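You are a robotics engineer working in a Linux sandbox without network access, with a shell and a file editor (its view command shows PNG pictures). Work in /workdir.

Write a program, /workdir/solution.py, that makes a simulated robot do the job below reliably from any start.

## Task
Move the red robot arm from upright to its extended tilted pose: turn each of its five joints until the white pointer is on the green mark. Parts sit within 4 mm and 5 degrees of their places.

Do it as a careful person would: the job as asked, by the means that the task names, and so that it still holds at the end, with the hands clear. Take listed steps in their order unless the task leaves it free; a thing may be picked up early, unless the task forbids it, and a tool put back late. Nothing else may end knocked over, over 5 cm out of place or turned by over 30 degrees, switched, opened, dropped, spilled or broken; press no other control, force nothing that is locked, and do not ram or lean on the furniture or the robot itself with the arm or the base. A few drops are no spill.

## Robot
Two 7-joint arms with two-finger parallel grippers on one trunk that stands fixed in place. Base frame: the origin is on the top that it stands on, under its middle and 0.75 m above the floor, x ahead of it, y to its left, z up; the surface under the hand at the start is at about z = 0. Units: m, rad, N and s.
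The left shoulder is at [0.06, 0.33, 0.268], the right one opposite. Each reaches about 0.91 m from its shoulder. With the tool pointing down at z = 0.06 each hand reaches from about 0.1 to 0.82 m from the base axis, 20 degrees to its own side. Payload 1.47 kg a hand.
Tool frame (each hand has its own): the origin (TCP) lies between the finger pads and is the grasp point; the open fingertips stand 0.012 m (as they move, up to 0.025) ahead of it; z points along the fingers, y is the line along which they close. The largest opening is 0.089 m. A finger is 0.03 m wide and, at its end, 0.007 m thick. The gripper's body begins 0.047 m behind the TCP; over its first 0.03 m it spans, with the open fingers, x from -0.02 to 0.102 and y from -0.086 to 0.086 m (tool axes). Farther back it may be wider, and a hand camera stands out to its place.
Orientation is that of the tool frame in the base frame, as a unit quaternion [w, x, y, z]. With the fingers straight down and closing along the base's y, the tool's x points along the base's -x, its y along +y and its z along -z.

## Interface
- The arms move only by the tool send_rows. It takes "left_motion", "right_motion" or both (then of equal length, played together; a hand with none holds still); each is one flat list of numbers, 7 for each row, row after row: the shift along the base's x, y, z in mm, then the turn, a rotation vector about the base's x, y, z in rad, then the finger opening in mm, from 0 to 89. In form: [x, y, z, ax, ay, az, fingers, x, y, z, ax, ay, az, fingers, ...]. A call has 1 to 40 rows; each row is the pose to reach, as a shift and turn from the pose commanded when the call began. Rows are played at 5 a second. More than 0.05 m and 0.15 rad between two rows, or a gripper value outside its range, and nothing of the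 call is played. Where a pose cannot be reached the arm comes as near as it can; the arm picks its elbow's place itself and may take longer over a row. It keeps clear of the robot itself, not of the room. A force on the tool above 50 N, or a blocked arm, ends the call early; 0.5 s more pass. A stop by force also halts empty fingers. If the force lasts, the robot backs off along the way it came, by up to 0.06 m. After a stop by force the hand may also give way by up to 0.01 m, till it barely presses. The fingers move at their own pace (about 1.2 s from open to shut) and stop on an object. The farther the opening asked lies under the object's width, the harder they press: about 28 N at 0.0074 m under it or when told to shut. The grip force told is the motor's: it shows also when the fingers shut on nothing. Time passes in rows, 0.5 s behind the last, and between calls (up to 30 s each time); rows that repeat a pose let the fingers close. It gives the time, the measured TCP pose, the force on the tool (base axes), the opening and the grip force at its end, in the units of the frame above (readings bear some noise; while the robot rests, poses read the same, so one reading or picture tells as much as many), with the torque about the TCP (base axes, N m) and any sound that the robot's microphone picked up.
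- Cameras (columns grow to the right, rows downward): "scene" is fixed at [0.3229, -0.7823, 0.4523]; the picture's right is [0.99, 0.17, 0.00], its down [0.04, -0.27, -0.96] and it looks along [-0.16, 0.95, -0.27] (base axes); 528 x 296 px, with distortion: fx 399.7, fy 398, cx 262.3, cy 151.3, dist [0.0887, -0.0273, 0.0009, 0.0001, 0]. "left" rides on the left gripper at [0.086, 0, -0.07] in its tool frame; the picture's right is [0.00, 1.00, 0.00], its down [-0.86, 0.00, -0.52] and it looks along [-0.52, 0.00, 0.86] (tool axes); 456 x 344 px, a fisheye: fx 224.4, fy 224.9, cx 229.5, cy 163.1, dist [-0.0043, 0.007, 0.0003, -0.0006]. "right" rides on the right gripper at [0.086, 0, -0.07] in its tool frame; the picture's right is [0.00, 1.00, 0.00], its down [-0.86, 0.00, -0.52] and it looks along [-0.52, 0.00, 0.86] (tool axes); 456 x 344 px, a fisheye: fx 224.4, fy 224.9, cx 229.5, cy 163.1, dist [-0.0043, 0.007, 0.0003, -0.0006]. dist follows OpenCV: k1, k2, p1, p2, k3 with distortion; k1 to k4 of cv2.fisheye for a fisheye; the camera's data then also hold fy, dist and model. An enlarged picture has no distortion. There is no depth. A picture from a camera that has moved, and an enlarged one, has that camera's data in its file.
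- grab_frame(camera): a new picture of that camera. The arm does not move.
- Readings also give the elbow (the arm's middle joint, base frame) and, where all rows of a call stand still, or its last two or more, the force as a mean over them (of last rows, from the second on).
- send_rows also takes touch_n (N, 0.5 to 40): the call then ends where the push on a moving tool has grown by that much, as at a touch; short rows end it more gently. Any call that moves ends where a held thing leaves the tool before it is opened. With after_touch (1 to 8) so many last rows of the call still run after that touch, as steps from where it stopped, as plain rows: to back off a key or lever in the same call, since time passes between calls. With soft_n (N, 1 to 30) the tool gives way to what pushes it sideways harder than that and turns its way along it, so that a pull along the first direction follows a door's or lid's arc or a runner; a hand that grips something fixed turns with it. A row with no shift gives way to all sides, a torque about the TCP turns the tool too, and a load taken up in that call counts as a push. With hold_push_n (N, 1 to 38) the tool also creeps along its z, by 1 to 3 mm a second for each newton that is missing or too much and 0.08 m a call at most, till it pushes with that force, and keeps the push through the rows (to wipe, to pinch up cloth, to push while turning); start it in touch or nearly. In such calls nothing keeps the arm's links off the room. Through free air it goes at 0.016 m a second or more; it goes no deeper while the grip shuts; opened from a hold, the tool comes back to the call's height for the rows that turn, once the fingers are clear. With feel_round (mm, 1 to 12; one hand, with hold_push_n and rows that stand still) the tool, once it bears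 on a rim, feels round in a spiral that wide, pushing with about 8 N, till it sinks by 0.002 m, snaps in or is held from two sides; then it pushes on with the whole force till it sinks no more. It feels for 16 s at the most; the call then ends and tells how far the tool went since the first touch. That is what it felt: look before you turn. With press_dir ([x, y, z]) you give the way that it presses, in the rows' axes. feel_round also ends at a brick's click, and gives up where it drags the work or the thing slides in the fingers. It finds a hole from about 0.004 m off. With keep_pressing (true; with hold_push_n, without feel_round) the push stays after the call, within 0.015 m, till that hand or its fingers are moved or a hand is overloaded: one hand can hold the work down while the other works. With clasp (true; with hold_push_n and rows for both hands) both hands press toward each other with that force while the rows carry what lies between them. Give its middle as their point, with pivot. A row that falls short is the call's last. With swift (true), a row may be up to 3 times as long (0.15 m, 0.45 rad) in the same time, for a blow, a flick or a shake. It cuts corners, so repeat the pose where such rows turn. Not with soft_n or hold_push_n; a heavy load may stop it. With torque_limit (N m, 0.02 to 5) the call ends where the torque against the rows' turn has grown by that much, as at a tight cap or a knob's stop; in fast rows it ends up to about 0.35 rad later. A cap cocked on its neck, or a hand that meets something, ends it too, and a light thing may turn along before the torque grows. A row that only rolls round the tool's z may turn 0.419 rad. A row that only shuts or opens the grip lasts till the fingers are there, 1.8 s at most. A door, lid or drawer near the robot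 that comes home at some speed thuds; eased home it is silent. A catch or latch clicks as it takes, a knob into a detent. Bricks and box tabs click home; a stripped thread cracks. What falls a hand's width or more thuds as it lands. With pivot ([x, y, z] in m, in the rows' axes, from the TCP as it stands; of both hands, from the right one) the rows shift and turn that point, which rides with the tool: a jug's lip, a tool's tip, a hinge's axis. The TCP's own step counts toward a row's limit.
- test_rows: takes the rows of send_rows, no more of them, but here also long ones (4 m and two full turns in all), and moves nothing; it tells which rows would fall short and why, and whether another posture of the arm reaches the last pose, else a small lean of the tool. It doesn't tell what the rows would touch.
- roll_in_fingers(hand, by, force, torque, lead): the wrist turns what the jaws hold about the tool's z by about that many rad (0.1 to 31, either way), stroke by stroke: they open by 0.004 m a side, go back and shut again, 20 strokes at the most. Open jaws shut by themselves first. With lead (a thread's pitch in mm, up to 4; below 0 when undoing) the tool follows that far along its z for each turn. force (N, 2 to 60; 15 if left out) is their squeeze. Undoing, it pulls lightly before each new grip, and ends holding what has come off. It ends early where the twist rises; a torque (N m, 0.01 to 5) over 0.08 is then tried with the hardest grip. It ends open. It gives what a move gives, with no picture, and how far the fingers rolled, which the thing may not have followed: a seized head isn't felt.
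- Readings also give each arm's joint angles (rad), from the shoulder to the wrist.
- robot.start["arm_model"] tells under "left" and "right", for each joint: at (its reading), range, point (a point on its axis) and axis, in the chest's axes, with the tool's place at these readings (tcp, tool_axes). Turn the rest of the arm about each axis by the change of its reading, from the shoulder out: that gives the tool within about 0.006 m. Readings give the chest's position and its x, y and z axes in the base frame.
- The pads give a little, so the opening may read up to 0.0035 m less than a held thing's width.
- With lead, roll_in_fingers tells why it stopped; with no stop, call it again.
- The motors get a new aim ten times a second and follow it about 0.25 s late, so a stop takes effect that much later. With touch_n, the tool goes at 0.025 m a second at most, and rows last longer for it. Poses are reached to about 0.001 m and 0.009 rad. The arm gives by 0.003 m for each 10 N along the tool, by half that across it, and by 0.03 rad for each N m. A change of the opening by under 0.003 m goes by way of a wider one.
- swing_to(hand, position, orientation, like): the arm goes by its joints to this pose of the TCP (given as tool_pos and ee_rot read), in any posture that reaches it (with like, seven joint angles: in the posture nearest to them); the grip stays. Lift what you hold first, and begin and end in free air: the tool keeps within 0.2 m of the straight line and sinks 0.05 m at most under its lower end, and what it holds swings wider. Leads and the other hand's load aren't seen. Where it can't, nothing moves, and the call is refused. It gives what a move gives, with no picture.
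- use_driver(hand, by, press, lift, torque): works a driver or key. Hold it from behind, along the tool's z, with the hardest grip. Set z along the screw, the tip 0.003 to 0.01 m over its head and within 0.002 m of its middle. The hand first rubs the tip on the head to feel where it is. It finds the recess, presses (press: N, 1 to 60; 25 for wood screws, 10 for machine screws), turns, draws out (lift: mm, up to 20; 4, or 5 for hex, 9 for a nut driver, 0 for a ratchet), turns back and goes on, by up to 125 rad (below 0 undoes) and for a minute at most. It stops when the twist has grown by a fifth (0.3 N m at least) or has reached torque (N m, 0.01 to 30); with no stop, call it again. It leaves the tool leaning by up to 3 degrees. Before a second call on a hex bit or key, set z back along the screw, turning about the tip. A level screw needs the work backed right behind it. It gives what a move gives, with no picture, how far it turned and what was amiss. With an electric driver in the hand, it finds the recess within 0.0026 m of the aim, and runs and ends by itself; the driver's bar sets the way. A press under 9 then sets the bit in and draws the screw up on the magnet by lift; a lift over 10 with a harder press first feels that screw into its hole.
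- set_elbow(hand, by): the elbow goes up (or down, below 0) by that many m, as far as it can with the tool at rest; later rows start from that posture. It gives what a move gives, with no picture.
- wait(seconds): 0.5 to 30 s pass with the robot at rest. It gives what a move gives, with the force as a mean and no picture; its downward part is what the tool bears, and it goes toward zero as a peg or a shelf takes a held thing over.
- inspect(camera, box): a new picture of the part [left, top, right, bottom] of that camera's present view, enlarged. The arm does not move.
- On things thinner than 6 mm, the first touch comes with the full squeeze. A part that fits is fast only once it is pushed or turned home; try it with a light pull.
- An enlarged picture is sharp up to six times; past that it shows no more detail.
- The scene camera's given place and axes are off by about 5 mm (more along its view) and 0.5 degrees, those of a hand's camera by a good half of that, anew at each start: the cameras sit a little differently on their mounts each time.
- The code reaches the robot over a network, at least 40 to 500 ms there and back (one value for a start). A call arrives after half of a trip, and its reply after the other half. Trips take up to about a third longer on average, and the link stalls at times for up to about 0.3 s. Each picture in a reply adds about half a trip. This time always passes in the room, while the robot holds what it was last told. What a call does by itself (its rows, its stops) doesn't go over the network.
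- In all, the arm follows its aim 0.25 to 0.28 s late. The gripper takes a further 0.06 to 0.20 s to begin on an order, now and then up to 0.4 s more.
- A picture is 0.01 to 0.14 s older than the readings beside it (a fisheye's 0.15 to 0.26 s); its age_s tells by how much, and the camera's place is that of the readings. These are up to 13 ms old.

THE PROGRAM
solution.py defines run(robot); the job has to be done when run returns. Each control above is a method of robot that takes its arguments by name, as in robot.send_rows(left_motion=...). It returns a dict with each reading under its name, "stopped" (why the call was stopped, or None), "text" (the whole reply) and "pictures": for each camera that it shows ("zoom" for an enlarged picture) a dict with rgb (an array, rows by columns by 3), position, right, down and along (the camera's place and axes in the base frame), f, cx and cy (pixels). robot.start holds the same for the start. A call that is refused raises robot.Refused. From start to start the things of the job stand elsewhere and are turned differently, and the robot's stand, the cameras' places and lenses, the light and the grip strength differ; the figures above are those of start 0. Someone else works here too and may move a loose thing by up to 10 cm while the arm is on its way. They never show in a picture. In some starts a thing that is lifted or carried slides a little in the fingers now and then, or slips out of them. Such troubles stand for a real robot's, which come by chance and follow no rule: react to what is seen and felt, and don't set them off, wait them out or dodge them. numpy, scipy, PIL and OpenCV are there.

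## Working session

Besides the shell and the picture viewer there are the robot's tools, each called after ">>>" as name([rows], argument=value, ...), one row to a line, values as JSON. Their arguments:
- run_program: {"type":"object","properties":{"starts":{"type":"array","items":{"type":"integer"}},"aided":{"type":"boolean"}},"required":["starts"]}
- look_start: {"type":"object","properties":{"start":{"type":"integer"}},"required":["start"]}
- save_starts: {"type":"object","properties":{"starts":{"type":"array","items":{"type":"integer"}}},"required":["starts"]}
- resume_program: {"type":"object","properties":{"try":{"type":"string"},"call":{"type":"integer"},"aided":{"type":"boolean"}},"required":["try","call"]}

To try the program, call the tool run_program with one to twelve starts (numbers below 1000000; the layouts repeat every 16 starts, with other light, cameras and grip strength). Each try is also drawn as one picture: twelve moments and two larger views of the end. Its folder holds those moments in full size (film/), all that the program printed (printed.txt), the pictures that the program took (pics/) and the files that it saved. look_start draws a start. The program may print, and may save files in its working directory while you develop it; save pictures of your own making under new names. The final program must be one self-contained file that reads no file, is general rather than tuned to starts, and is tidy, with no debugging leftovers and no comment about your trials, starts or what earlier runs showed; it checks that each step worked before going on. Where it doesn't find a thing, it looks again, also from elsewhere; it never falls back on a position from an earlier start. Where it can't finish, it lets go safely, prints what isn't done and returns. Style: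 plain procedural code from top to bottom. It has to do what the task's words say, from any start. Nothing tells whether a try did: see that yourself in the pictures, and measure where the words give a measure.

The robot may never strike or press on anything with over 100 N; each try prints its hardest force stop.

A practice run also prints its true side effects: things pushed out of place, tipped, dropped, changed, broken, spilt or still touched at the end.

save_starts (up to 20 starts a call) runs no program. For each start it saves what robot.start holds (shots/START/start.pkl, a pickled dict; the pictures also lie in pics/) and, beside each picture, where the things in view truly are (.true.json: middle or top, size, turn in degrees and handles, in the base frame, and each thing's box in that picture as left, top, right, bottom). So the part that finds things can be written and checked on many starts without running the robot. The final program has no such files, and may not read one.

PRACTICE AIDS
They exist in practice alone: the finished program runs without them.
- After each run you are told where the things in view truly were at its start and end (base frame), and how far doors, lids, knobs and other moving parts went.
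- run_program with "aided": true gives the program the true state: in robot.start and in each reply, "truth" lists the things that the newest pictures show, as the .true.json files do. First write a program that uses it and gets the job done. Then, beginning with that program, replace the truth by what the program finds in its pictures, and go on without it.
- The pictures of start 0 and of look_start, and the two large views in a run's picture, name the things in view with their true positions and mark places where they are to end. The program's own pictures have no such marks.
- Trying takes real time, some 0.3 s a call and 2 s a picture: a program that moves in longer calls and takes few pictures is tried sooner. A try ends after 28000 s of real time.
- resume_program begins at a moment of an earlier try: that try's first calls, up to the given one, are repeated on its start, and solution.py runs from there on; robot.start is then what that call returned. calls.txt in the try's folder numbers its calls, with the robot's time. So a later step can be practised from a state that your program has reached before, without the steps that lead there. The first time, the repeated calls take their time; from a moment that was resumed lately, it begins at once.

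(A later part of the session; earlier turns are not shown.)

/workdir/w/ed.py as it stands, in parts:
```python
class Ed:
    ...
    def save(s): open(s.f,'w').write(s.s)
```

View /workdir/w/end1612.png

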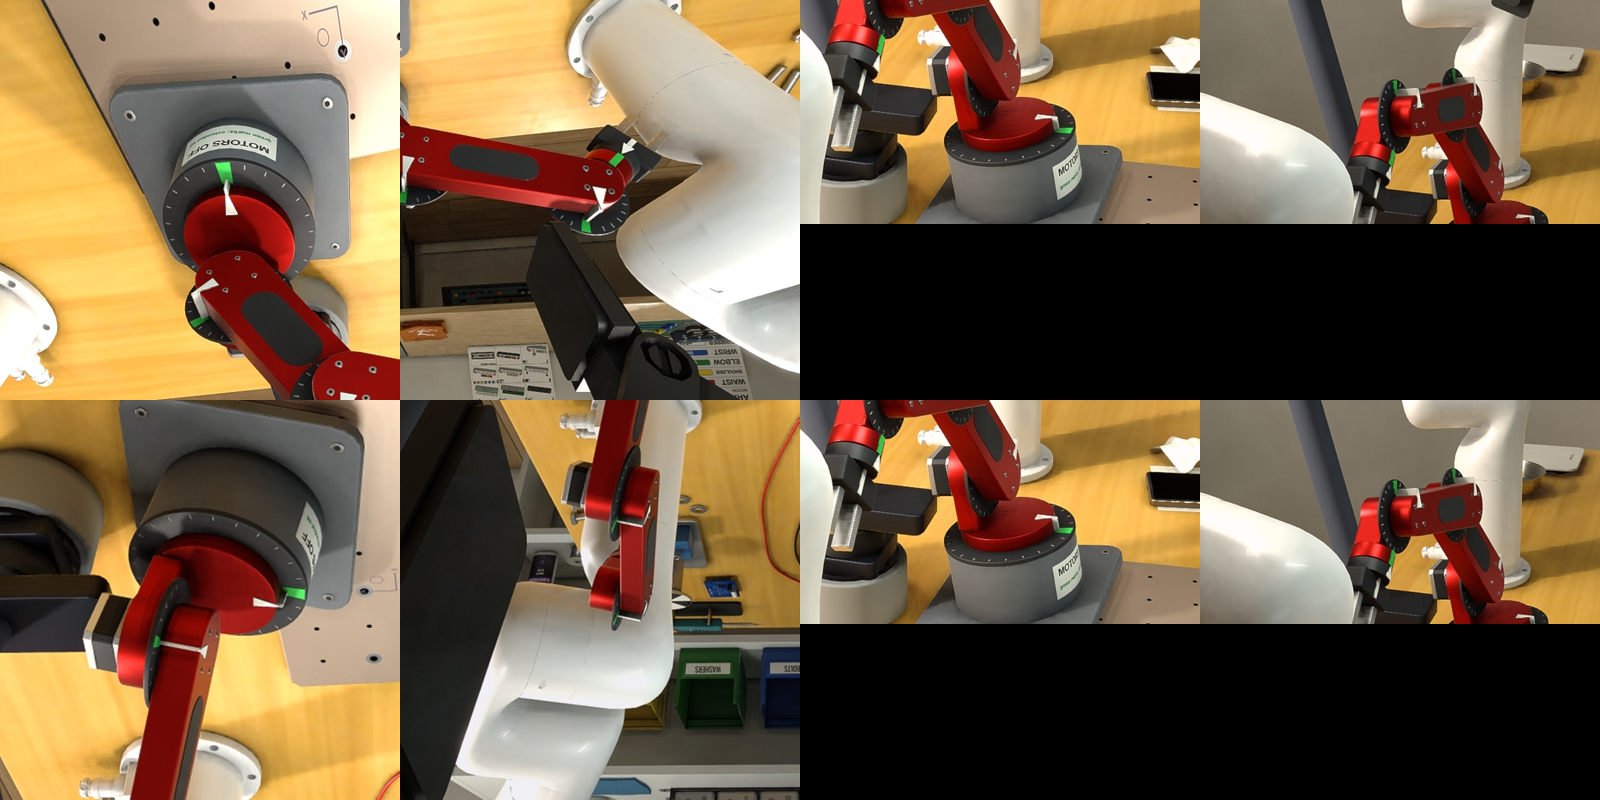

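>>> run_program(starts=[3212,4812,6412,3204,4804,3201,3213,3209,3214,3210])

```text
start 3212: the program ran to its end; ended at 347 s after 208 calls; force stops 0; side effects: none; picture: runs/024_start3212/film.png
truly, at the start (base frame, m): robot arm middle [0.161, -0.013, 0.05], turned 71.0 degrees; gripper middle [0.225, -0.178, 0.271], turned to -0.0 degrees (shut -30.0, open 150.0); wrist middle [0.205, -0.134, 0.271], turned to -0.2 degrees (shut -90.0, open 60.0); forearm middle [0.191, -0.054, 0.271], turned to -0.3 degrees (shut -30.0, open 80.0); upper arm middle [0.149, -0.014, 0.208], turned to -0.5 degrees (shut -70.0, open 25.0); monitor middle [0.574, -0.023, 0.347], turned to 0.0 degrees (shut -12.0, open 12.0); arm turret middle [0.139, -0.021, 0.118], turned to 45.2 degrees (shut -100.0, open 100.0); upper door latch middle [0.379, -0.415, 0.184], turned to 0.0 degrees (shut 0.0, open 90.0); ctrl key middle [0.421, 0.121, 0.03], slid to -0.0 (shut 0.0, open 0.004); function key middle [0.421, 0.097, 0.03], slid to -0.0 (shut 0.0, open 0.004); shift key middle [0.44, 0.111, 0.032], slid to -0.0 (shut 0.0, open 0.004); caps lock key middle [0.459, 0.116, 0.033], slid to -0.0 (shut 0.0, open 0.004); alt key middle [0.421, 0.073, 0.03], slid to -0.0 (shut 0.0, open 0.004); letter z key middle [0.44, 0.08, 0.032], slid to -0.0 (shut 0.0, open 0.004); letter a key middle [0.459, 0.09, 0.033], slid to -0.0 (shut 0.0, open 0.004); tab key middle [0.478, 0.118, 0.035], slid to -0.0 (shut 0.0, open 0.004)
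truly, at the end (base frame, m): robot arm middle [0.159, 0.01, 0.05], turned 72.0 degrees; upper door latch middle [0.379, -0.415, 0.184], turned to 0.0 degrees (shut 0.0, open 90.0); wrist middle [0.086, -0.185, 0.258], turned to -54.1 degrees (shut -90.0, open 60.0); gripper middle [0.076, -0.219, 0.225], turned to 90.4 degrees (shut -30.0, open 150.0); forearm middle [0.129, -0.122, 0.256], turned to 48.4 degrees (shut -30.0, open 80.0); computer side door middle [0.512, -0.422, 0.106], turned to 0.0 degrees (shut 0.0, open 50.0)
truly, parts that move: gripper turns from -30 (shut) to 150 (open) degrees: -0 at the start, -0 to 91 on the way, 90.4 at the end; wrist turns from -90 (shut) to 60 (open) degrees: -0.2 at the start, -54.1 to 0.4 on the way, -54.1 at the end; forearm turns from -30 (shut) to 80 (open) degrees: -0.3 at the start, -1.2 to 48.4 on the way, 48.4 at the end; upper arm turns from -70 (shut) to 25 (open) degrees: -0.5 at the start, -35.6 to -0.5 on the way, -35.6 at the end; monitor turns from -12 (shut) to 12 (open) degrees: 0 at the start, 0 to 0 on the way, 0 at the end; arm turret turns from -100 (shut) to 100 (open) degrees: 45.2 at the start, -0.3 to 45.2 on the way, 0 at the end; upper door latch turns from 0 (shut) to 90 (open) degrees: 0 at the start, 0 to 0 on the way, 0 at the end; ctrl key slides from 0 (shut) to 4 (open) mm: -0 at the start, -0 to -0 on the way, -0 at the end
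The turret is on its mark, 0.1 degrees from the middle.
The shoulder is on its mark, 0.9 degrees from the middle.
The elbow is on its mark, 1.2 degrees from the middle.
The wrist is on its mark, 0.3 degrees from the middle.
The claw roll is on its mark, 0.2 degrees from the middle.

start 4812: the program ran to its end; ended at 398 s after 244 calls; force stops 0; side effects: none; picture: runs/024_start4812/film.png
truly, at the start (base frame, m): robot arm middle [0.161, -0.013, 0.05], turned 71.0 degrees; gripper middle [0.225, -0.178, 0.271], turned to -0.0 degrees (shut -30.0, open 150.0); wrist middle [0.205, -0.134, 0.271], turned to -0.2 degrees (shut -90.0, open 60.0); forearm middle [0.191, -0.054, 0.271], turned to -0.3 degrees (shut -30.0, open 80.0); monitor middle [0.574, -0.023, 0.347], turned to 0.0 degrees (shut -12.0, open 12.0); upper arm middle [0.149, -0.014, 0.208], turned to -0.5 degrees (shut -70.0, open 25.0); upper door latch middle [0.379, -0.415, 0.184], turned to 0.0 degrees (shut 0.0, open 90.0); function key middle [0.421, 0.097, 0.03], slid to -0.0 (shut 0.0, open 0.004); ctrl key middle [0.421, 0.121, 0.03], slid to -0.0 (shut 0.0, open 0.004); alt key middle [0.421, 0.073, 0.03], slid to -0.0 (shut 0.0, open 0.004); shift key middle [0.44, 0.111, 0.032], slid to -0.0 (shut 0.0, open 0.004); letter z key middle [0.44, 0.08, 0.032], slid to -0.0 (shut 0.0, open 0.004); letter x key middle [0.44, 0.061, 0.032], slid to -0.0 (shut 0.0, open 0.004); letter a key middle [0.459, 0.09, 0.033], slid to -0.0 (shut 0.0, open 0.004); caps lock key middle [0.459, 0.116, 0.033], slid to -0.0 (shut 0.0, open 0.004); letter s key middle [0.459, 0.071, 0.033], slid to -0.0 (shut 0.0, open 0.004)
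truly, at the end (base frame, m): robot arm middle [0.157, 0.013, 0.05], turned 68.0 degrees; upper door latch middle [0.379, -0.415, 0.184], turned to 0.0 degrees (shut 0.0, open 90.0); wrist middle [0.064, -0.173, 0.263], turned to -54.4 degrees (shut -90.0, open 60.0); gripper middle [0.051, -0.207, 0.231], turned to 91.5 degrees (shut -30.0, open 150.0); forearm middle [0.113, -0.113, 0.258], turned to 49.5 degrees (shut -30.0, open 80.0); monitor power button middle [0.552, -0.252, 0.213], slid to -0.0 (shut 0.0, open 0.002)
truly, parts that move: gripper turns from -30 (shut) to 150 (open) degrees: -0 at the start, -0.1 to 91.5 on the way, 91.5 at the end; wrist turns from -90 (shut) to 60 (open) degrees: -0.2 at the start, -54.4 to 0.3 on the way, -54.4 at the end; forearm turns from -30 (shut) to 80 (open) degrees: -0.3 at the start, -1.4 to 49.5 on the way, 49.5 at the end; monitor turns from -12 (shut) to 12 (open) degrees: 0 at the start, 0 to 0 on the way, 0 at the end; upper arm turns from -70 (shut) to 25 (open) degrees: -0.5 at the start, -34.1 to -0.5 on the way, -34.1 at the end; upper door latch turns from 0 (shut) to 90 (open) degrees: 0 at the start, 0 to 0 on the way, 0 at the end; function key slides from 0 (shut) to 4 (open) mm: -0 at the start, -0 to -0 on the way, -0 at the end; ctrl key slides from 0 (shut) to 4 (open) mm: -0 at the start, -0 to -0 on the way, -0 at the end
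The turret is on its mark, 0.6 degrees from the middle.
The shoulder is on its mark, 0.5 degrees from the middle.
The elbow is on its mark, 0.1 degrees from the middle.
The wrist is on its mark, 0.0 degrees from the middle.
The claw roll is on its mark, 1.6 degrees from the middle.

start 6412: the program ran to its end; ended at 328 s after 206 calls; force stops 0; side effects: none; picture: runs/024_start6412/film.png
truly, at the start (base frame, m): robot arm middle [0.161, -0.013, 0.05], turned 71.0 degrees; monitor power button middle [0.552, -0.252, 0.213], slid to -0.0 (shut 0.0, open 0.002); gripper middle [0.225, -0.178, 0.271], turned to -0.0 degrees (shut -30.0, open 150.0); wrist middle [0.205, -0.134, 0.271], turned to -0.2 degrees (shut -90.0, open 60.0); monitor middle [0.574, -0.023, 0.347], turned to 0.0 degrees (shut -12.0, open 12.0); upper door latch middle [0.379, -0.415, 0.184], turned to 0.0 degrees (shut 0.0, open 90.0); forearm middle [0.191, -0.054, 0.271], turned to -0.3 degrees (shut -30.0, open 80.0); up arrow key middle [0.441, -0.187, 0.032], slid to -0.0 (shut 0.0, open 0.004); down arrow key middle [0.422, -0.187, 0.03], slid to -0.0 (shut 0.0, open 0.004); right arrow key middle [0.422, -0.206, 0.03], slid to -0.0 (shut 0.0, open 0.004); left arrow key middle [0.422, -0.168, 0.03], slid to -0.0 (shut 0.0, open 0.004); end key middle [0.479, -0.186, 0.034], slid to -0.0 (shut 0.0, open 0.004); page down key middle [0.479, -0.205, 0.034], slid to -0.0 (shut 0.0, open 0.004); delete key middle [0.479, -0.167, 0.034], slid to -0.0 (shut 0.0, open 0.004); right ctrl key middle [0.422, -0.141, 0.03], slid to -0.0 (shut 0.0, open 0.004); home key middle [0.498, -0.186, 0.036], slid to -0.0 (shut 0.0, open 0.004)
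truly, at the end (base frame, m): robot arm middle [0.162, 0.009, 0.05], turned 69.0 degrees; upper door latch middle [0.379, -0.415, 0.184], turned to 0.0 degrees (shut 0.0, open 90.0); wrist middle [0.069, -0.176, 0.263], turned to -53.4 degrees (shut -90.0, open 60.0); gripper middle [0.055, -0.211, 0.232], turned to 91.5 degrees (shut -30.0, open 150.0); forearm middle [0.119, -0.118, 0.258], turned to 50.0 degrees (shut -30.0, open 80.0); monitor power button middle [0.552, -0.252, 0.213], slid to -0.0 (shut 0.0, open 0.002)
truly, parts that move: monitor power button slides from 0 (shut) to 2 (open) mm: -0 at the start, -0 to -0 on the way, -0 at the end; gripper turns from -30 (shut) to 150 (open) degrees: -0 at the start, -0 to 91.6 on the way, 91.5 at the end; wrist turns from -90 (shut) to 60 (open) degrees: -0.2 at the start, -53.4 to 0.1 on the way, -53.4 at the end; monitor turns from -12 (shut) to 12 (open) degrees: 0 at the start, 0 to 0 on the way, 0 at the end; upper door latch turns from 0 (shut) to 90 (open) degrees: 0 at the start, 0 to 0 on the way, 0 at the end; forearm turns from -30 (shut) to 80 (open) degrees: -0.3 at the start, -1.6 to 50 on the way, 50 at the end; up arrow key slides from 0 (shut) to 4 (open) mm: -0 at the start, -0 to -0 on the way, -0 at the end; down arrow key slides from 0 (shut) to 4 (open) mm: -0 at the start, -0 to -0 on the way, -0 at the end
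The turret is on its mark, 2.0 degrees from the middle.
The shoulder is on its mark, 0.3 degrees from the middle.
The elbow is on its mark, 0.1 degrees from the middle.
The wrist is on its mark, 1.3 degrees from the middle.
The claw roll is on its mark, 1.4 degrees from the middle.

start 3204: the program ran to its end; ended at 387 s after 217 calls; force stops 0; side effects: none; picture: runs/024_start3204/film.png
truly, at the start (base frame, m): robot arm middle [0.227, 0.045, 0.05], turned 10.0 degrees; forearm middle [0.208, -0.014, 0.268], turned to -0.4 degrees (shut -30.0, open 80.0); wrist middle [0.145, -0.066, 0.265], turned to -0.2 degrees (shut -90.0, open 60.0); upper arm middle [0.221, 0.045, 0.209], turned to -0.8 degrees (shut -70.0, open 25.0); gripper middle [0.117, -0.105, 0.263], turned to -0.0 degrees (shut -30.0, open 150.0); monitor power button middle [0.602, -0.203, 0.213], slid to -0.0 (shut 0.0, open 0.002); monitor middle [0.624, 0.027, 0.347], turned to 0.0 degrees (shut -12.0, open 12.0); upper door latch middle [0.429, -0.365, 0.184], turned to 0.0 degrees (shut 0.0, open 90.0); ctrl key middle [0.471, 0.171, 0.03], slid to -0.0 (shut 0.0, open 0.004); shift key middle [0.49, 0.161, 0.032], slid to -0.0 (shut 0.0, open 0.004); function key middle [0.471, 0.147, 0.03], slid to -0.0 (shut 0.0, open 0.004); arm turret middle [0.21, 0.056, 0.119], turned to 45.7 degrees (shut -100.0, open 100.0); caps lock key middle [0.509, 0.166, 0.033], slid to -0.0 (shut 0.0, open 0.004); left arrow key middle [0.472, -0.118, 0.03], slid to -0.0 (shut 0.0, open 0.004); right ctrl key middle [0.472, -0.091, 0.03], slid to -0.0 (shut 0.0, open 0.004); down arrow key middle [0.472, -0.137, 0.03], slid to -0.0 (shut 0.0, open 0.004)
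truly, at the end (base frame, m): robot arm middle [0.239, 0.038, 0.05], turned 18.0 degrees; upper door latch middle [0.429, -0.365, 0.184], turned to 0.0 degrees (shut 0.0, open 90.0); forearm middle [0.119, -0.023, 0.257], turned to 48.9 degrees (shut -30.0, open 80.0)
truly, parts that move: forearm turns from -30 (shut) to 80 (open) degrees: -0.4 at the start, -2.7 to 49.1 on the way, 48.9 at the end; wrist turns from -90 (shut) to 60 (open) degrees: -0.2 at the start, -54.4 to 1.6 on the way, -54.4 at the end; upper arm turns from -70 (shut) to 25 (open) degrees: -0.8 at the start, -34.7 to -0.8 on the way, -34.7 at the end; gripper turns from -30 (shut) to 150 (open) degrees: -0 at the start, -0.4 to 90.9 on the way, 90.9 at the end; monitor power button slides from 0 (shut) to 2 (open) mm: -0 at the start, -0 to -0 on the way, -0 at the end; monitor turns from -12 (shut) to 12 (open) degrees: 0 at the start, 0 to 0 on the way, 0 at the end; upper door latch turns from 0 (shut) to 90 (open) degrees: 0 at the start, 0 to 0 on the way, 0 at the end; ctrl key slides from 0 (shut) to 4 (open) mm: -0 at the start, -0 to -0 on the way, -0 at the end
The turret is on its mark, 0.4 degrees from the middle.
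The shoulder is on its mark, 0.2 degrees from the middle.
The elbow is on its mark, 1.0 degrees from the middle.
The wrist is on its mark, 0.5 degrees from the middle.
The claw roll is on its mark, 0.7 degrees from the middle.

start 4804: the program ran to its end; ended at 399 s after 236 calls; force stops 0; side effects: none; picture: runs/024_start4804/film.png
truly, at the start (base frame, m): robot arm middle [0.227, 0.045, 0.05], turned 10.0 degrees; forearm middle [0.208, -0.014, 0.268], turned to -0.4 degrees (shut -30.0, open 80.0); upper arm middle [0.221, 0.045, 0.209], turned to -0.8 degrees (shut -70.0, open 25.0); wrist middle [0.145, -0.066, 0.265], turned to -0.2 degrees (shut -90.0, open 60.0); monitor middle [0.624, 0.027, 0.347], turned to 0.0 degrees (shut -12.0, open 12.0); gripper middle [0.117, -0.105, 0.263], turned to -0.0 degrees (shut -30.0, open 150.0); arm turret middle [0.21, 0.056, 0.119], turned to 45.7 degrees (shut -100.0, open 100.0); menu key middle [0.472, -0.068, 0.03], slid to -0.0 (shut 0.0, open 0.004); right ctrl key middle [0.472, -0.091, 0.03], slid to -0.0 (shut 0.0, open 0.004); upper door latch middle [0.429, -0.365, 0.184], turned to 0.0 degrees (shut 0.0, open 90.0); system key middle [0.472, -0.044, 0.03], slid to -0.0 (shut 0.0, open 0.004); left arrow key middle [0.472, -0.118, 0.03], slid to -0.0 (shut 0.0, open 0.004); right shift key middle [0.491, -0.077, 0.032], slid to -0.0 (shut 0.0, open 0.004); right alt key middle [0.472, -0.02, 0.03], slid to -0.0 (shut 0.0, open 0.004); slash key middle [0.491, -0.041, 0.032], slid to -0.0 (shut 0.0, open 0.004); down arrow key middle [0.472, -0.137, 0.03], slid to -0.0 (shut 0.0, open 0.004)
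truly, at the end (base frame, m): robot arm middle [0.238, 0.036, 0.05], turned 18.0 degrees; upper door latch middle [0.429, -0.365, 0.184], turned to 0.0 degrees (shut 0.0, open 90.0); forearm middle [0.116, -0.023, 0.256], turned to 50.1 degrees (shut -30.0, open 80.0)
truly, parts that move: forearm turns from -30 (shut) to 80 (open) degrees: -0.4 at the start, -2.7 to 50.2 on the way, 50.1 at the end; upper arm turns from -70 (shut) to 25 (open) degrees: -0.8 at the start, -35.6 to -0.5 on the way, -35.6 at the end; wrist turns from -90 (shut) to 60 (open) degrees: -0.2 at the start, -57.7 to 0.3 on the way, -55.4 at the end; monitor turns from -12 (shut) to 12 (open) degrees: 0 at the start, 0 to 0 on the way, 0 at the end; gripper turns from -30 (shut) to 150 (open) degrees: -0 at the start, -0 to 90.6 on the way, 90.6 at the end; arm turret turns from -100 (shut) to 100 (open) degrees: 45.7 at the start, -1.4 to 45.7 on the way, -1.3 at the end; menu key slides from 0 (shut) to 4 (open) mm: -0 at the start, -0 to -0 on the way, -0 at the end; right ctrl key slides from 0 (shut) to 4 (open) mm: -0 at the start, -0 to -0 on the way, -0 at the end
The turret is on its mark, 1.3 degrees from the middle.
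The shoulder is on its mark, 0.6 degrees from the middle.
The elbow is on its mark, 0.2 degrees from the middle.
The wrist is on its mark, 0.9 degrees from the middle.
The claw roll is on its mark, 0.1 degrees from the middle.

start 3201: the program ran to its end; ended at 297 s after 192 calls; force stops 0; side effects: none; picture: runs/024_start3201/film.png
truly, at the start (base frame, m): robot arm middle [0.24, 0.019, 0.051], turned 165.0 degrees; gripper middle [0.397, 0.111, 0.27], turned to -0.0 degrees (shut -30.0, open 150.0); wrist middle [0.354, 0.088, 0.27], turned to -0.1 degrees (shut -90.0, open 60.0); forearm middle [0.276, 0.067, 0.271], turned to -0.4 degrees (shut -30.0, open 80.0); upper arm middle [0.24, 0.018, 0.21], turned to -0.0 degrees (shut -70.0, open 25.0); monitor middle [0.624, 0.027, 0.347], turned to 0.0 degrees (shut -12.0, open 12.0); arm turret middle [0.249, 0.003, 0.121], turned to 45.0 degrees (shut -100.0, open 100.0); function key middle [0.471, 0.147, 0.03], slid to -0.0 (shut 0.0, open 0.004); ctrl key middle [0.471, 0.171, 0.03], slid to -0.0 (shut 0.0, open 0.004); alt key middle [0.471, 0.123, 0.03], slid to -0.0 (shut 0.0, open 0.004); shift key middle [0.49, 0.161, 0.032], slid to -0.0 (shut 0.0, open 0.004); letter z key middle [0.49, 0.13, 0.032], slid to -0.0 (shut 0.0, open 0.004); letter x key middle [0.49, 0.111, 0.032], slid to -0.0 (shut 0.0, open 0.004); letter c key middle [0.49, 0.092, 0.032], slid to -0.0 (shut 0.0, open 0.004); letter a key middle [0.509, 0.14, 0.033], slid to -0.0 (shut 0.0, open 0.004); caps lock key middle [0.509, 0.166, 0.033], slid to -0.0 (shut 0.0, open 0.004)
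truly, at the end (base frame, m): robot arm middle [0.24, 0.019, 0.051], turned 165.0 degrees; upper door latch middle [0.429, -0.365, 0.184], turned to 0.0 degrees (shut 0.0, open 90.0); wrist middle [0.432, -0.033, 0.271], turned to -55.6 degrees (shut -90.0, open 60.0); forearm middle [0.367, 0.008, 0.263], turned to 49.0 degrees (shut -30.0, open 80.0)
truly, parts that move: gripper turns from -30 (shut) to 150 (open) degrees: -0 at the start, -0 to 90.1 on the way, 90.1 at the end; wrist turns from -90 (shut) to 60 (open) degrees: -0.1 at the start, -55.6 to 0.1 on the way, -55.6 at the end; forearm turns from -30 (shut) to 80 (open) degrees: -0.4 at the start, -2 to 49 on the way, 49 at the end; upper arm turns from -70 (shut) to 25 (open) degrees: -0 at the start, -34.5 to 0.5 on the way, -34 at the end; monitor turns from -12 (shut) to 12 (open) degrees: 0 at the start, 0 to 0 on the way, 0 at the end; arm turret turns from -100 (shut) to 100 (open) degrees: 45 at the start, -1 to 45.4 on the way, -0.8 at the end; function key slides from 0 (shut) to 4 (open) mm: -0 at the start, -0 to -0 on the way, -0 at the end; ctrl key slides from 0 (shut) to 4 (open) mm: -0 at the start, -0 to -0 on the way, -0 at the end
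The turret is on its mark, 0.9 degrees from the middle.
The shoulder is on its mark, 1.0 degrees from the middle.
The elbow is on its mark, 0.9 degrees from the middle.
The wrist is on its mark, 1.0 degrees from the middle.
The claw roll is on its mark, 0.6 degrees from the middle.

start 3213: the program ran to its end; ended at 336 s after 186 calls; force stops 0; side effects: none; picture: runs/024_start3213/film.png
truly, at the start (base frame, m): robot arm middle [0.307, 0.021, 0.051], turned 77.0 degrees; wrist middle [0.379, -0.091, 0.27], turned to -0.1 degrees (shut -90.0, open 60.0); forearm middle [0.356, -0.013, 0.271], turned to -0.4 degrees (shut -30.0, open 80.0); gripper middle [0.404, -0.133, 0.27], turned to -0.0 degrees (shut -30.0, open 150.0); upper arm middle [0.306, 0.021, 0.21], turned to -0.0 degrees (shut -70.0, open 25.0); arm turret middle [0.291, 0.011, 0.121], turned to 45.0 degrees (shut -100.0, open 100.0); monitor middle [0.624, -0.073, 0.347], turned to 0.0 degrees (shut -12.0, open 12.0); ctrl key middle [0.471, 0.071, 0.03], slid to -0.0 (shut 0.0, open 0.004); function key middle [0.471, 0.047, 0.03], slid to -0.0 (shut 0.0, open 0.004); shift key middle [0.49, 0.061, 0.032], slid to -0.0 (shut 0.0, open 0.004); caps lock key middle [0.509, 0.066, 0.033], slid to -0.0 (shut 0.0, open 0.004); alt key middle [0.471, 0.023, 0.03], slid to -0.0 (shut 0.0, open 0.004); letter z key middle [0.49, 0.03, 0.032], slid to -0.0 (shut 0.0, open 0.004); tab key middle [0.528, 0.068, 0.035], slid to -0.0 (shut 0.0, open 0.004); letter a key middle [0.509, 0.04, 0.033], slid to -0.0 (shut 0.0, open 0.004); phone middle [0.359, 0.259, 0.004], turned -81.0 degrees
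truly, at the end (base frame, m): robot arm middle [0.307, 0.021, 0.051], turned 77.0 degrees; gripper middle [0.254, -0.212, 0.244], turned to 90.9 degrees (shut -30.0, open 150.0); wrist middle [0.263, -0.174, 0.274], turned to -53.6 degrees (shut -90.0, open 60.0); upper door latch middle [0.429, -0.465, 0.184], turned to 0.0 degrees (shut 0.0, open 90.0); forearm middle [0.301, -0.108, 0.263], turned to 51.2 degrees (shut -30.0, open 80.0); monitor power button middle [0.602, -0.303, 0.213], slid to -0.0 (shut 0.0, open 0.002)
truly, parts that move: wrist turns from -90 (shut) to 60 (open) degrees: -0.1 at the start, -53.6 to -0 on the way, -53.6 at the end; forearm turns from -30 (shut) to 80 (open) degrees: -0.4 at the start, -1.2 to 51.2 on the way, 51.2 at the end; gripper turns from -30 (shut) to 150 (open) degrees: -0 at the start, -0.6 to 91.2 on the way, 90.9 at the end; upper arm turns from -70 (shut) to 25 (open) degrees: -0 at the start, -34.8 to 0.9 on the way, -34.8 at the end; arm turret turns from -100 (shut) to 100 (open) degrees: 45 at the start, -0.3 to 46 on the way, -0.2 at the end; monitor turns from -12 (shut) to 12 (open) degrees: 0 at the start, 0 to 0 on the way, 0 at the end; ctrl key slides from 0 (shut) to 4 (open) mm: -0 at the start, -0 to -0 on the way, -0 at the end; function key slides from 0 (shut) to 4 (open) mm: -0 at the start, -0 to -0 on the way, -0 at the end
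The turret is on its mark, 0.4 degrees from the middle.
The shoulder is on its mark, 0.1 degrees from the middle.
The elbow is on its mark, 1.5 degrees from the middle.
The wrist is on its mark, 1.1 degrees from the middle.
The claw roll is on its mark, 0.8 degrees from the middle.

start 3209: the program ran to its end; ended at 393 s after 244 calls; force stops 0; side effects: none; picture: runs/024_start3209/film.png
truly, at the start (base frame, m): robot arm middle [0.198, 0.097, 0.051], turned 117.0 degrees; gripper middle [0.371, 0.041, 0.27], turned to -0.0 degrees (shut -30.0, open 150.0); wrist middle [0.325, 0.057, 0.27], turned to -0.1 degrees (shut -90.0, open 60.0); monitor middle [0.624, 0.077, 0.347], turned to 0.0 degrees (shut -12.0, open 12.0); forearm middle [0.257, 0.102, 0.271], turned to -0.4 degrees (shut -30.0, open 80.0); upper arm middle [0.197, 0.096, 0.21], turned to -0.0 degrees (shut -70.0, open 25.0); slash key middle [0.491, 0.009, 0.032], slid to -0.0 (shut 0.0, open 0.004); system key middle [0.472, 0.006, 0.03], slid to -0.0 (shut 0.0, open 0.004); dot key middle [0.491, 0.028, 0.032], slid to -0.0 (shut 0.0, open 0.004); right alt key middle [0.472, 0.03, 0.03], slid to -0.0 (shut 0.0, open 0.004); quote key middle [0.51, -0.001, 0.033], slid to -0.0 (shut 0.0, open 0.004); menu key middle [0.472, -0.018, 0.03], slid to -0.0 (shut 0.0, open 0.004); semicolon key middle [0.51, 0.018, 0.033], slid to -0.0 (shut 0.0, open 0.004); right shift key middle [0.491, -0.027, 0.032], slid to -0.0 (shut 0.0, open 0.004); letter l key middle [0.51, 0.037, 0.033], slid to -0.0 (shut 0.0, open 0.004); comma key middle [0.491, 0.047, 0.032], slid to -0.0 (shut 0.0, open 0.004)
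truly, at the end (base frame, m): robot arm middle [0.198, 0.097, 0.051], turned 117.0 degrees; upper door latch middle [0.429, -0.315, 0.184], turned to 0.0 degrees (shut 0.0, open 90.0); gripper middle [0.311, -0.113, 0.236], turned to 90.1 degrees (shut -30.0, open 150.0); wrist middle [0.295, -0.08, 0.268], turned to -55.3 degrees (shut -90.0, open 60.0); upper arm middle [0.216, 0.061, 0.197], turned to -35.5 degrees (shut -70.0, open 25.0); forearm middle [0.279, -0.005, 0.261], turned to 49.9 degrees (shut -30.0, open 80.0)
truly, parts that move: gripper turns from -30 (shut) to 150 (open) degrees: -0 at the start, -0.1 to 90.6 on the way, 90.1 at the end; wrist turns from -90 (shut) to 60 (open) degrees: -0.1 at the start, -55.3 to 0.8 on the way, -55.3 at the end; monitor turns from -12 (shut) to 12 (open) degrees: 0 at the start, 0 to 0 on the way, 0 at the end; forearm turns from -30 (shut) to 80 (open) degrees: -0.4 at the start, -2.6 to 49.9 on the way, 49.9 at the end; upper arm turns from -70 (shut) to 25 (open) degrees: -0 at the start, -35.5 to -0 on the way, -35.5 at the end; slash key slides from 0 (shut) to 4 (open) mm: -0 at the start, -0 to -0 on the way, -0 at the end; system key slides from 0 (shut) to 4 (open) mm: -0 at the start, -0 to -0 on the way, -0 at the end; dot key slides from 0 (shut) to 4 (open) mm: -0 at the start, -0 to -0 on the way, -0 at the end
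The turret is on its mark, 1.4 degrees from the middle.
The shoulder is on its mark, 0.5 degrees from the middle.
The elbow is on its mark, 0.1 degrees from the middle.
The wrist is on its mark, 0.0 degrees from the middle.
The claw roll is on its mark, 0.8 degrees from the middle.

start 3214: the program ran to its end; ended at 450 s after 235 calls; force stops 0; side effects: none; picture: runs/024_start3214/film.png
truly, at the start (base frame, m): robot arm middle [0.197, -0.076, 0.051], turned 143.0 degrees; gripper middle [0.378, -0.051, 0.27], turned to -0.0 degrees (shut -30.0, open 150.0); wrist middle [0.329, -0.057, 0.27], turned to -0.1 degrees (shut -90.0, open 60.0); monitor middle [0.624, -0.073, 0.347], turned to 0.0 degrees (shut -12.0, open 12.0); upper door latch middle [0.429, -0.465, 0.184], turned to 0.0 degrees (shut 0.0, open 90.0); forearm middle [0.249, -0.046, 0.271], turned to -0.4 degrees (shut -30.0, open 80.0); alt key middle [0.471, 0.023, 0.03], slid to -0.0 (shut 0.0, open 0.004); letter z key middle [0.49, 0.03, 0.032], slid to -0.0 (shut 0.0, open 0.004); function key middle [0.471, 0.047, 0.03], slid to -0.0 (shut 0.0, open 0.004); letter x key middle [0.49, 0.011, 0.032], slid to -0.0 (shut 0.0, open 0.004); letter s key middle [0.509, 0.021, 0.033], slid to -0.0 (shut 0.0, open 0.004); letter a key middle [0.509, 0.04, 0.033], slid to -0.0 (shut 0.0, open 0.004); shift key middle [0.49, 0.061, 0.032], slid to -0.0 (shut 0.0, open 0.004); letter c key middle [0.49, -0.008, 0.032], slid to -0.0 (shut 0.0, open 0.004); letter d key middle [0.509, 0.002, 0.033], slid to -0.0 (shut 0.0, open 0.004); ctrl key middle [0.471, 0.071, 0.03], slid to -0.0 (shut 0.0, open 0.004)
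truly, at the end (base frame, m): robot arm middle [0.197, -0.076, 0.051], turned 143.0 degrees; wrist middle [0.357, -0.197, 0.269], turned to -56.0 degrees (shut -90.0, open 60.0); gripper middle [0.385, -0.22, 0.237], turned to 90.8 degrees (shut -30.0, open 150.0); forearm middle [0.312, -0.135, 0.262], turned to 48.8 degrees (shut -30.0, open 80.0); upper door latch middle [0.429, -0.465, 0.184], turned to 0.0 degrees (shut 0.0, open 90.0); upper arm middle [0.228, -0.101, 0.198], turned to -34.4 degrees (shut -70.0, open 25.0)
truly, parts that move: gripper turns from -30 (shut) to 150 (open) degrees: -0 at the start, -0.7 to 90.8 on the way, 90.8 at the end; wrist turns from -90 (shut) to 60 (open) degrees: -0.1 at the start, -56 to 1.1 on the way, -56 at the end; monitor turns from -12 (shut) to 12 (open) degrees: 0 at the start, 0 to 0 on the way, 0 at the end; upper door latch turns from 0 (shut) to 90 (open) degrees: 0 at the start, 0 to 0 on the way, 0 at the end; forearm turns from -30 (shut) to 80 (open) degrees: -0.4 at the start, -1 to 48.8 on the way, 48.8 at the end; alt key slides from 0 (shut) to 4 (open) mm: -0 at the start, -0 to -0 on the way, -0 at the end; letter z key slides from 0 (shut) to 4 (open) mm: -0 at the start, -0 to -0 on the way, -0 at the end; function key slides from 0 (shut) to 4 (open) mm: -0 at the start, -0 to -0 on the way, -0 at the end
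The turret is on its mark, 0.5 degrees from the middle.
The shoulder is on its mark, 0.7 degrees from the middle.
The elbow is on its mark, 1.1 degrees from the middle.
The wrist is on its mark, 1.1 degrees from the middle.
The claw roll is on its mark, 0.6 degrees from the middle.

start 3210: the program ran to its end; ended at 292 s after 175 calls; force stops 0; side effects: none; picture: runs/024_start3210/film.png
truly, at the start (base frame, m): robot arm middle [0.211, -0.02, 0.051], turned 32.0 degrees; wrist middle [0.183, -0.15, 0.27], turned to -0.1 degrees (shut -90.0, open 60.0); gripper middle [0.171, -0.197, 0.27], turned to -0.0 degrees (shut -30.0, open 150.0); forearm middle [0.221, -0.079, 0.271], turned to -0.4 degrees (shut -30.0, open 80.0); upper arm middle [0.21, -0.02, 0.21], turned to -0.0 degrees (shut -70.0, open 25.0); monitor middle [0.624, -0.073, 0.347], turned to 0.0 degrees (shut -12.0, open 12.0); upper door latch middle [0.429, -0.465, 0.184], turned to 0.0 degrees (shut 0.0, open 90.0); arm turret middle [0.193, -0.016, 0.121], turned to 45.0 degrees (shut -100.0, open 100.0); right ctrl key middle [0.472, -0.191, 0.03], slid to -0.0 (shut 0.0, open 0.004); left arrow key middle [0.472, -0.218, 0.03], slid to -0.0 (shut 0.0, open 0.004); menu key middle [0.472, -0.168, 0.03], slid to -0.0 (shut 0.0, open 0.004); down arrow key middle [0.472, -0.237, 0.03], slid to -0.0 (shut 0.0, open 0.004); right arrow key middle [0.472, -0.256, 0.03], slid to -0.0 (shut 0.0, open 0.004); system key middle [0.472, -0.144, 0.03], slid to -0.0 (shut 0.0, open 0.004); right shift key middle [0.491, -0.177, 0.032], slid to -0.0 (shut 0.0, open 0.004); up arrow key middle [0.491, -0.236, 0.032], slid to -0.0 (shut 0.0, open 0.004)
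truly, at the end (base frame, m): robot arm middle [0.211, -0.02, 0.051], turned 32.0 degrees; upper door latch middle [0.429, -0.465, 0.184], turned to 0.0 degrees (shut 0.0, open 90.0); forearm middle [0.117, -0.107, 0.264], turned to 49.7 degrees (shut -30.0, open 80.0); wrist middle [0.044, -0.127, 0.273], turned to -53.6 degrees (shut -90.0, open 60.0); gripper middle [0.011, -0.147, 0.244], turned to 90.1 degrees (shut -30.0, open 150.0); upper arm middle [0.178, -0.04, 0.198], turned to -33.9 degrees (shut -70.0, open 25.0)
truly, parts that move: wrist turns from -90 (shut) to 60 (open) degrees: -0.1 at the start, -53.6 to -0.1 on the way, -53.6 at the end; gripper turns from -30 (shut) to 150 (open) degrees: -0 at the start, -0.3 to 90.5 on the way, 90.1 at the end; forearm turns from -30 (shut) to 80 (open) degrees: -0.4 at the start, -1.6 to 49.7 on the way, 49.7 at the end; upper arm turns from -70 (shut) to 25 (open) degrees: -0 at the start, -33.9 to 0.1 on the way, -33.9 at the end; monitor turns from -12 (shut) to 12 (open) degrees: 0 at the start, 0 to 0 on the way, 0 at the end; upper door latch turns from 0 (shut) to 90 (open) degrees: 0 at the start, 0 to 0 on the way, 0 at the end; arm turret turns from -100 (shut) to 100 (open) degrees: 45 at the start, 0.1 to 45.6 on the way, 0.2 at the end; right ctrl key slides from 0 (shut) to 4 (open) mm: -0 at the start, -0 to -0 on the way, -0 at the end
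The turret is on its mark, 0.1 degrees from the middle.
The shoulder is on its mark, 1.0 degrees from the middle.
The elbow is on its mark, 0.4 degrees from the middle.
The wrist is on its mark, 1.4 degrees from the middle.
The claw roll is on its mark, 0.5 degrees from the middle.
```

```bash
cd /workdir && python - <<'E'
from PIL import Image, ImageDraw
import glob
W=Image.new('RGB',(4*400,3*400))
for r,s in enumerate((4812,6412,3204)):
    fs=[f for f in sorted(glob.glob(f'runs/024_start{s}/pics/*_zoom.png')) if Image.open(f).size[0]==456 or Image.open(f).size[1]==456 or Image.open(f).size[1]>300][-4:]
    for k,f in enumerate(fs):
        i=Image.open(f).convert('RGB'); i.thumbnail((400,400)); ImageDraw.Draw(i).text((4,4),f'{s} {f[-12:-4]}',fill=(0,255,255)); W.paste(i,(k*400,r*400))
W.save('w/end024.png')
E
cmp solution.py w/main.py && echo same; cmp solution.py runs/024_start3210/solution.py && echo tested; grep -l "Interrupted\|Not done" runs/02[234]_*/printed.txt
```

```text
same
tested
```

View /workdir/w/end024.png

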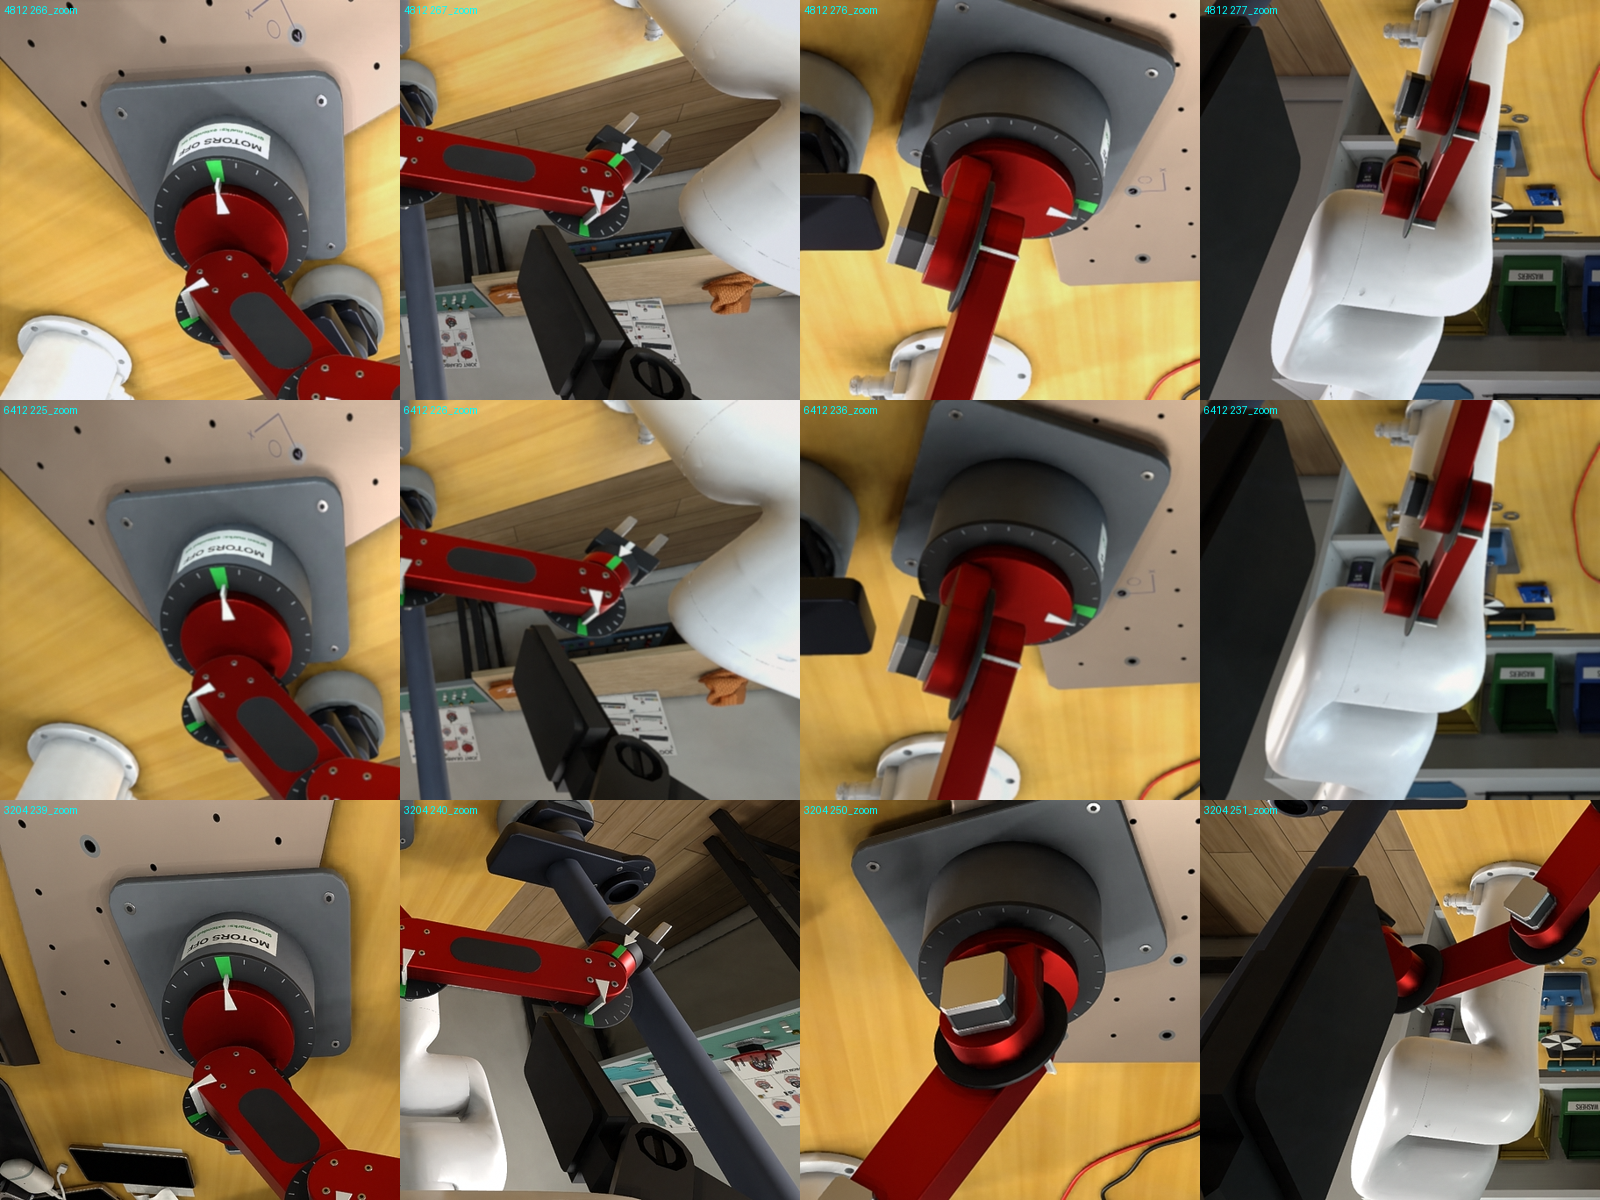

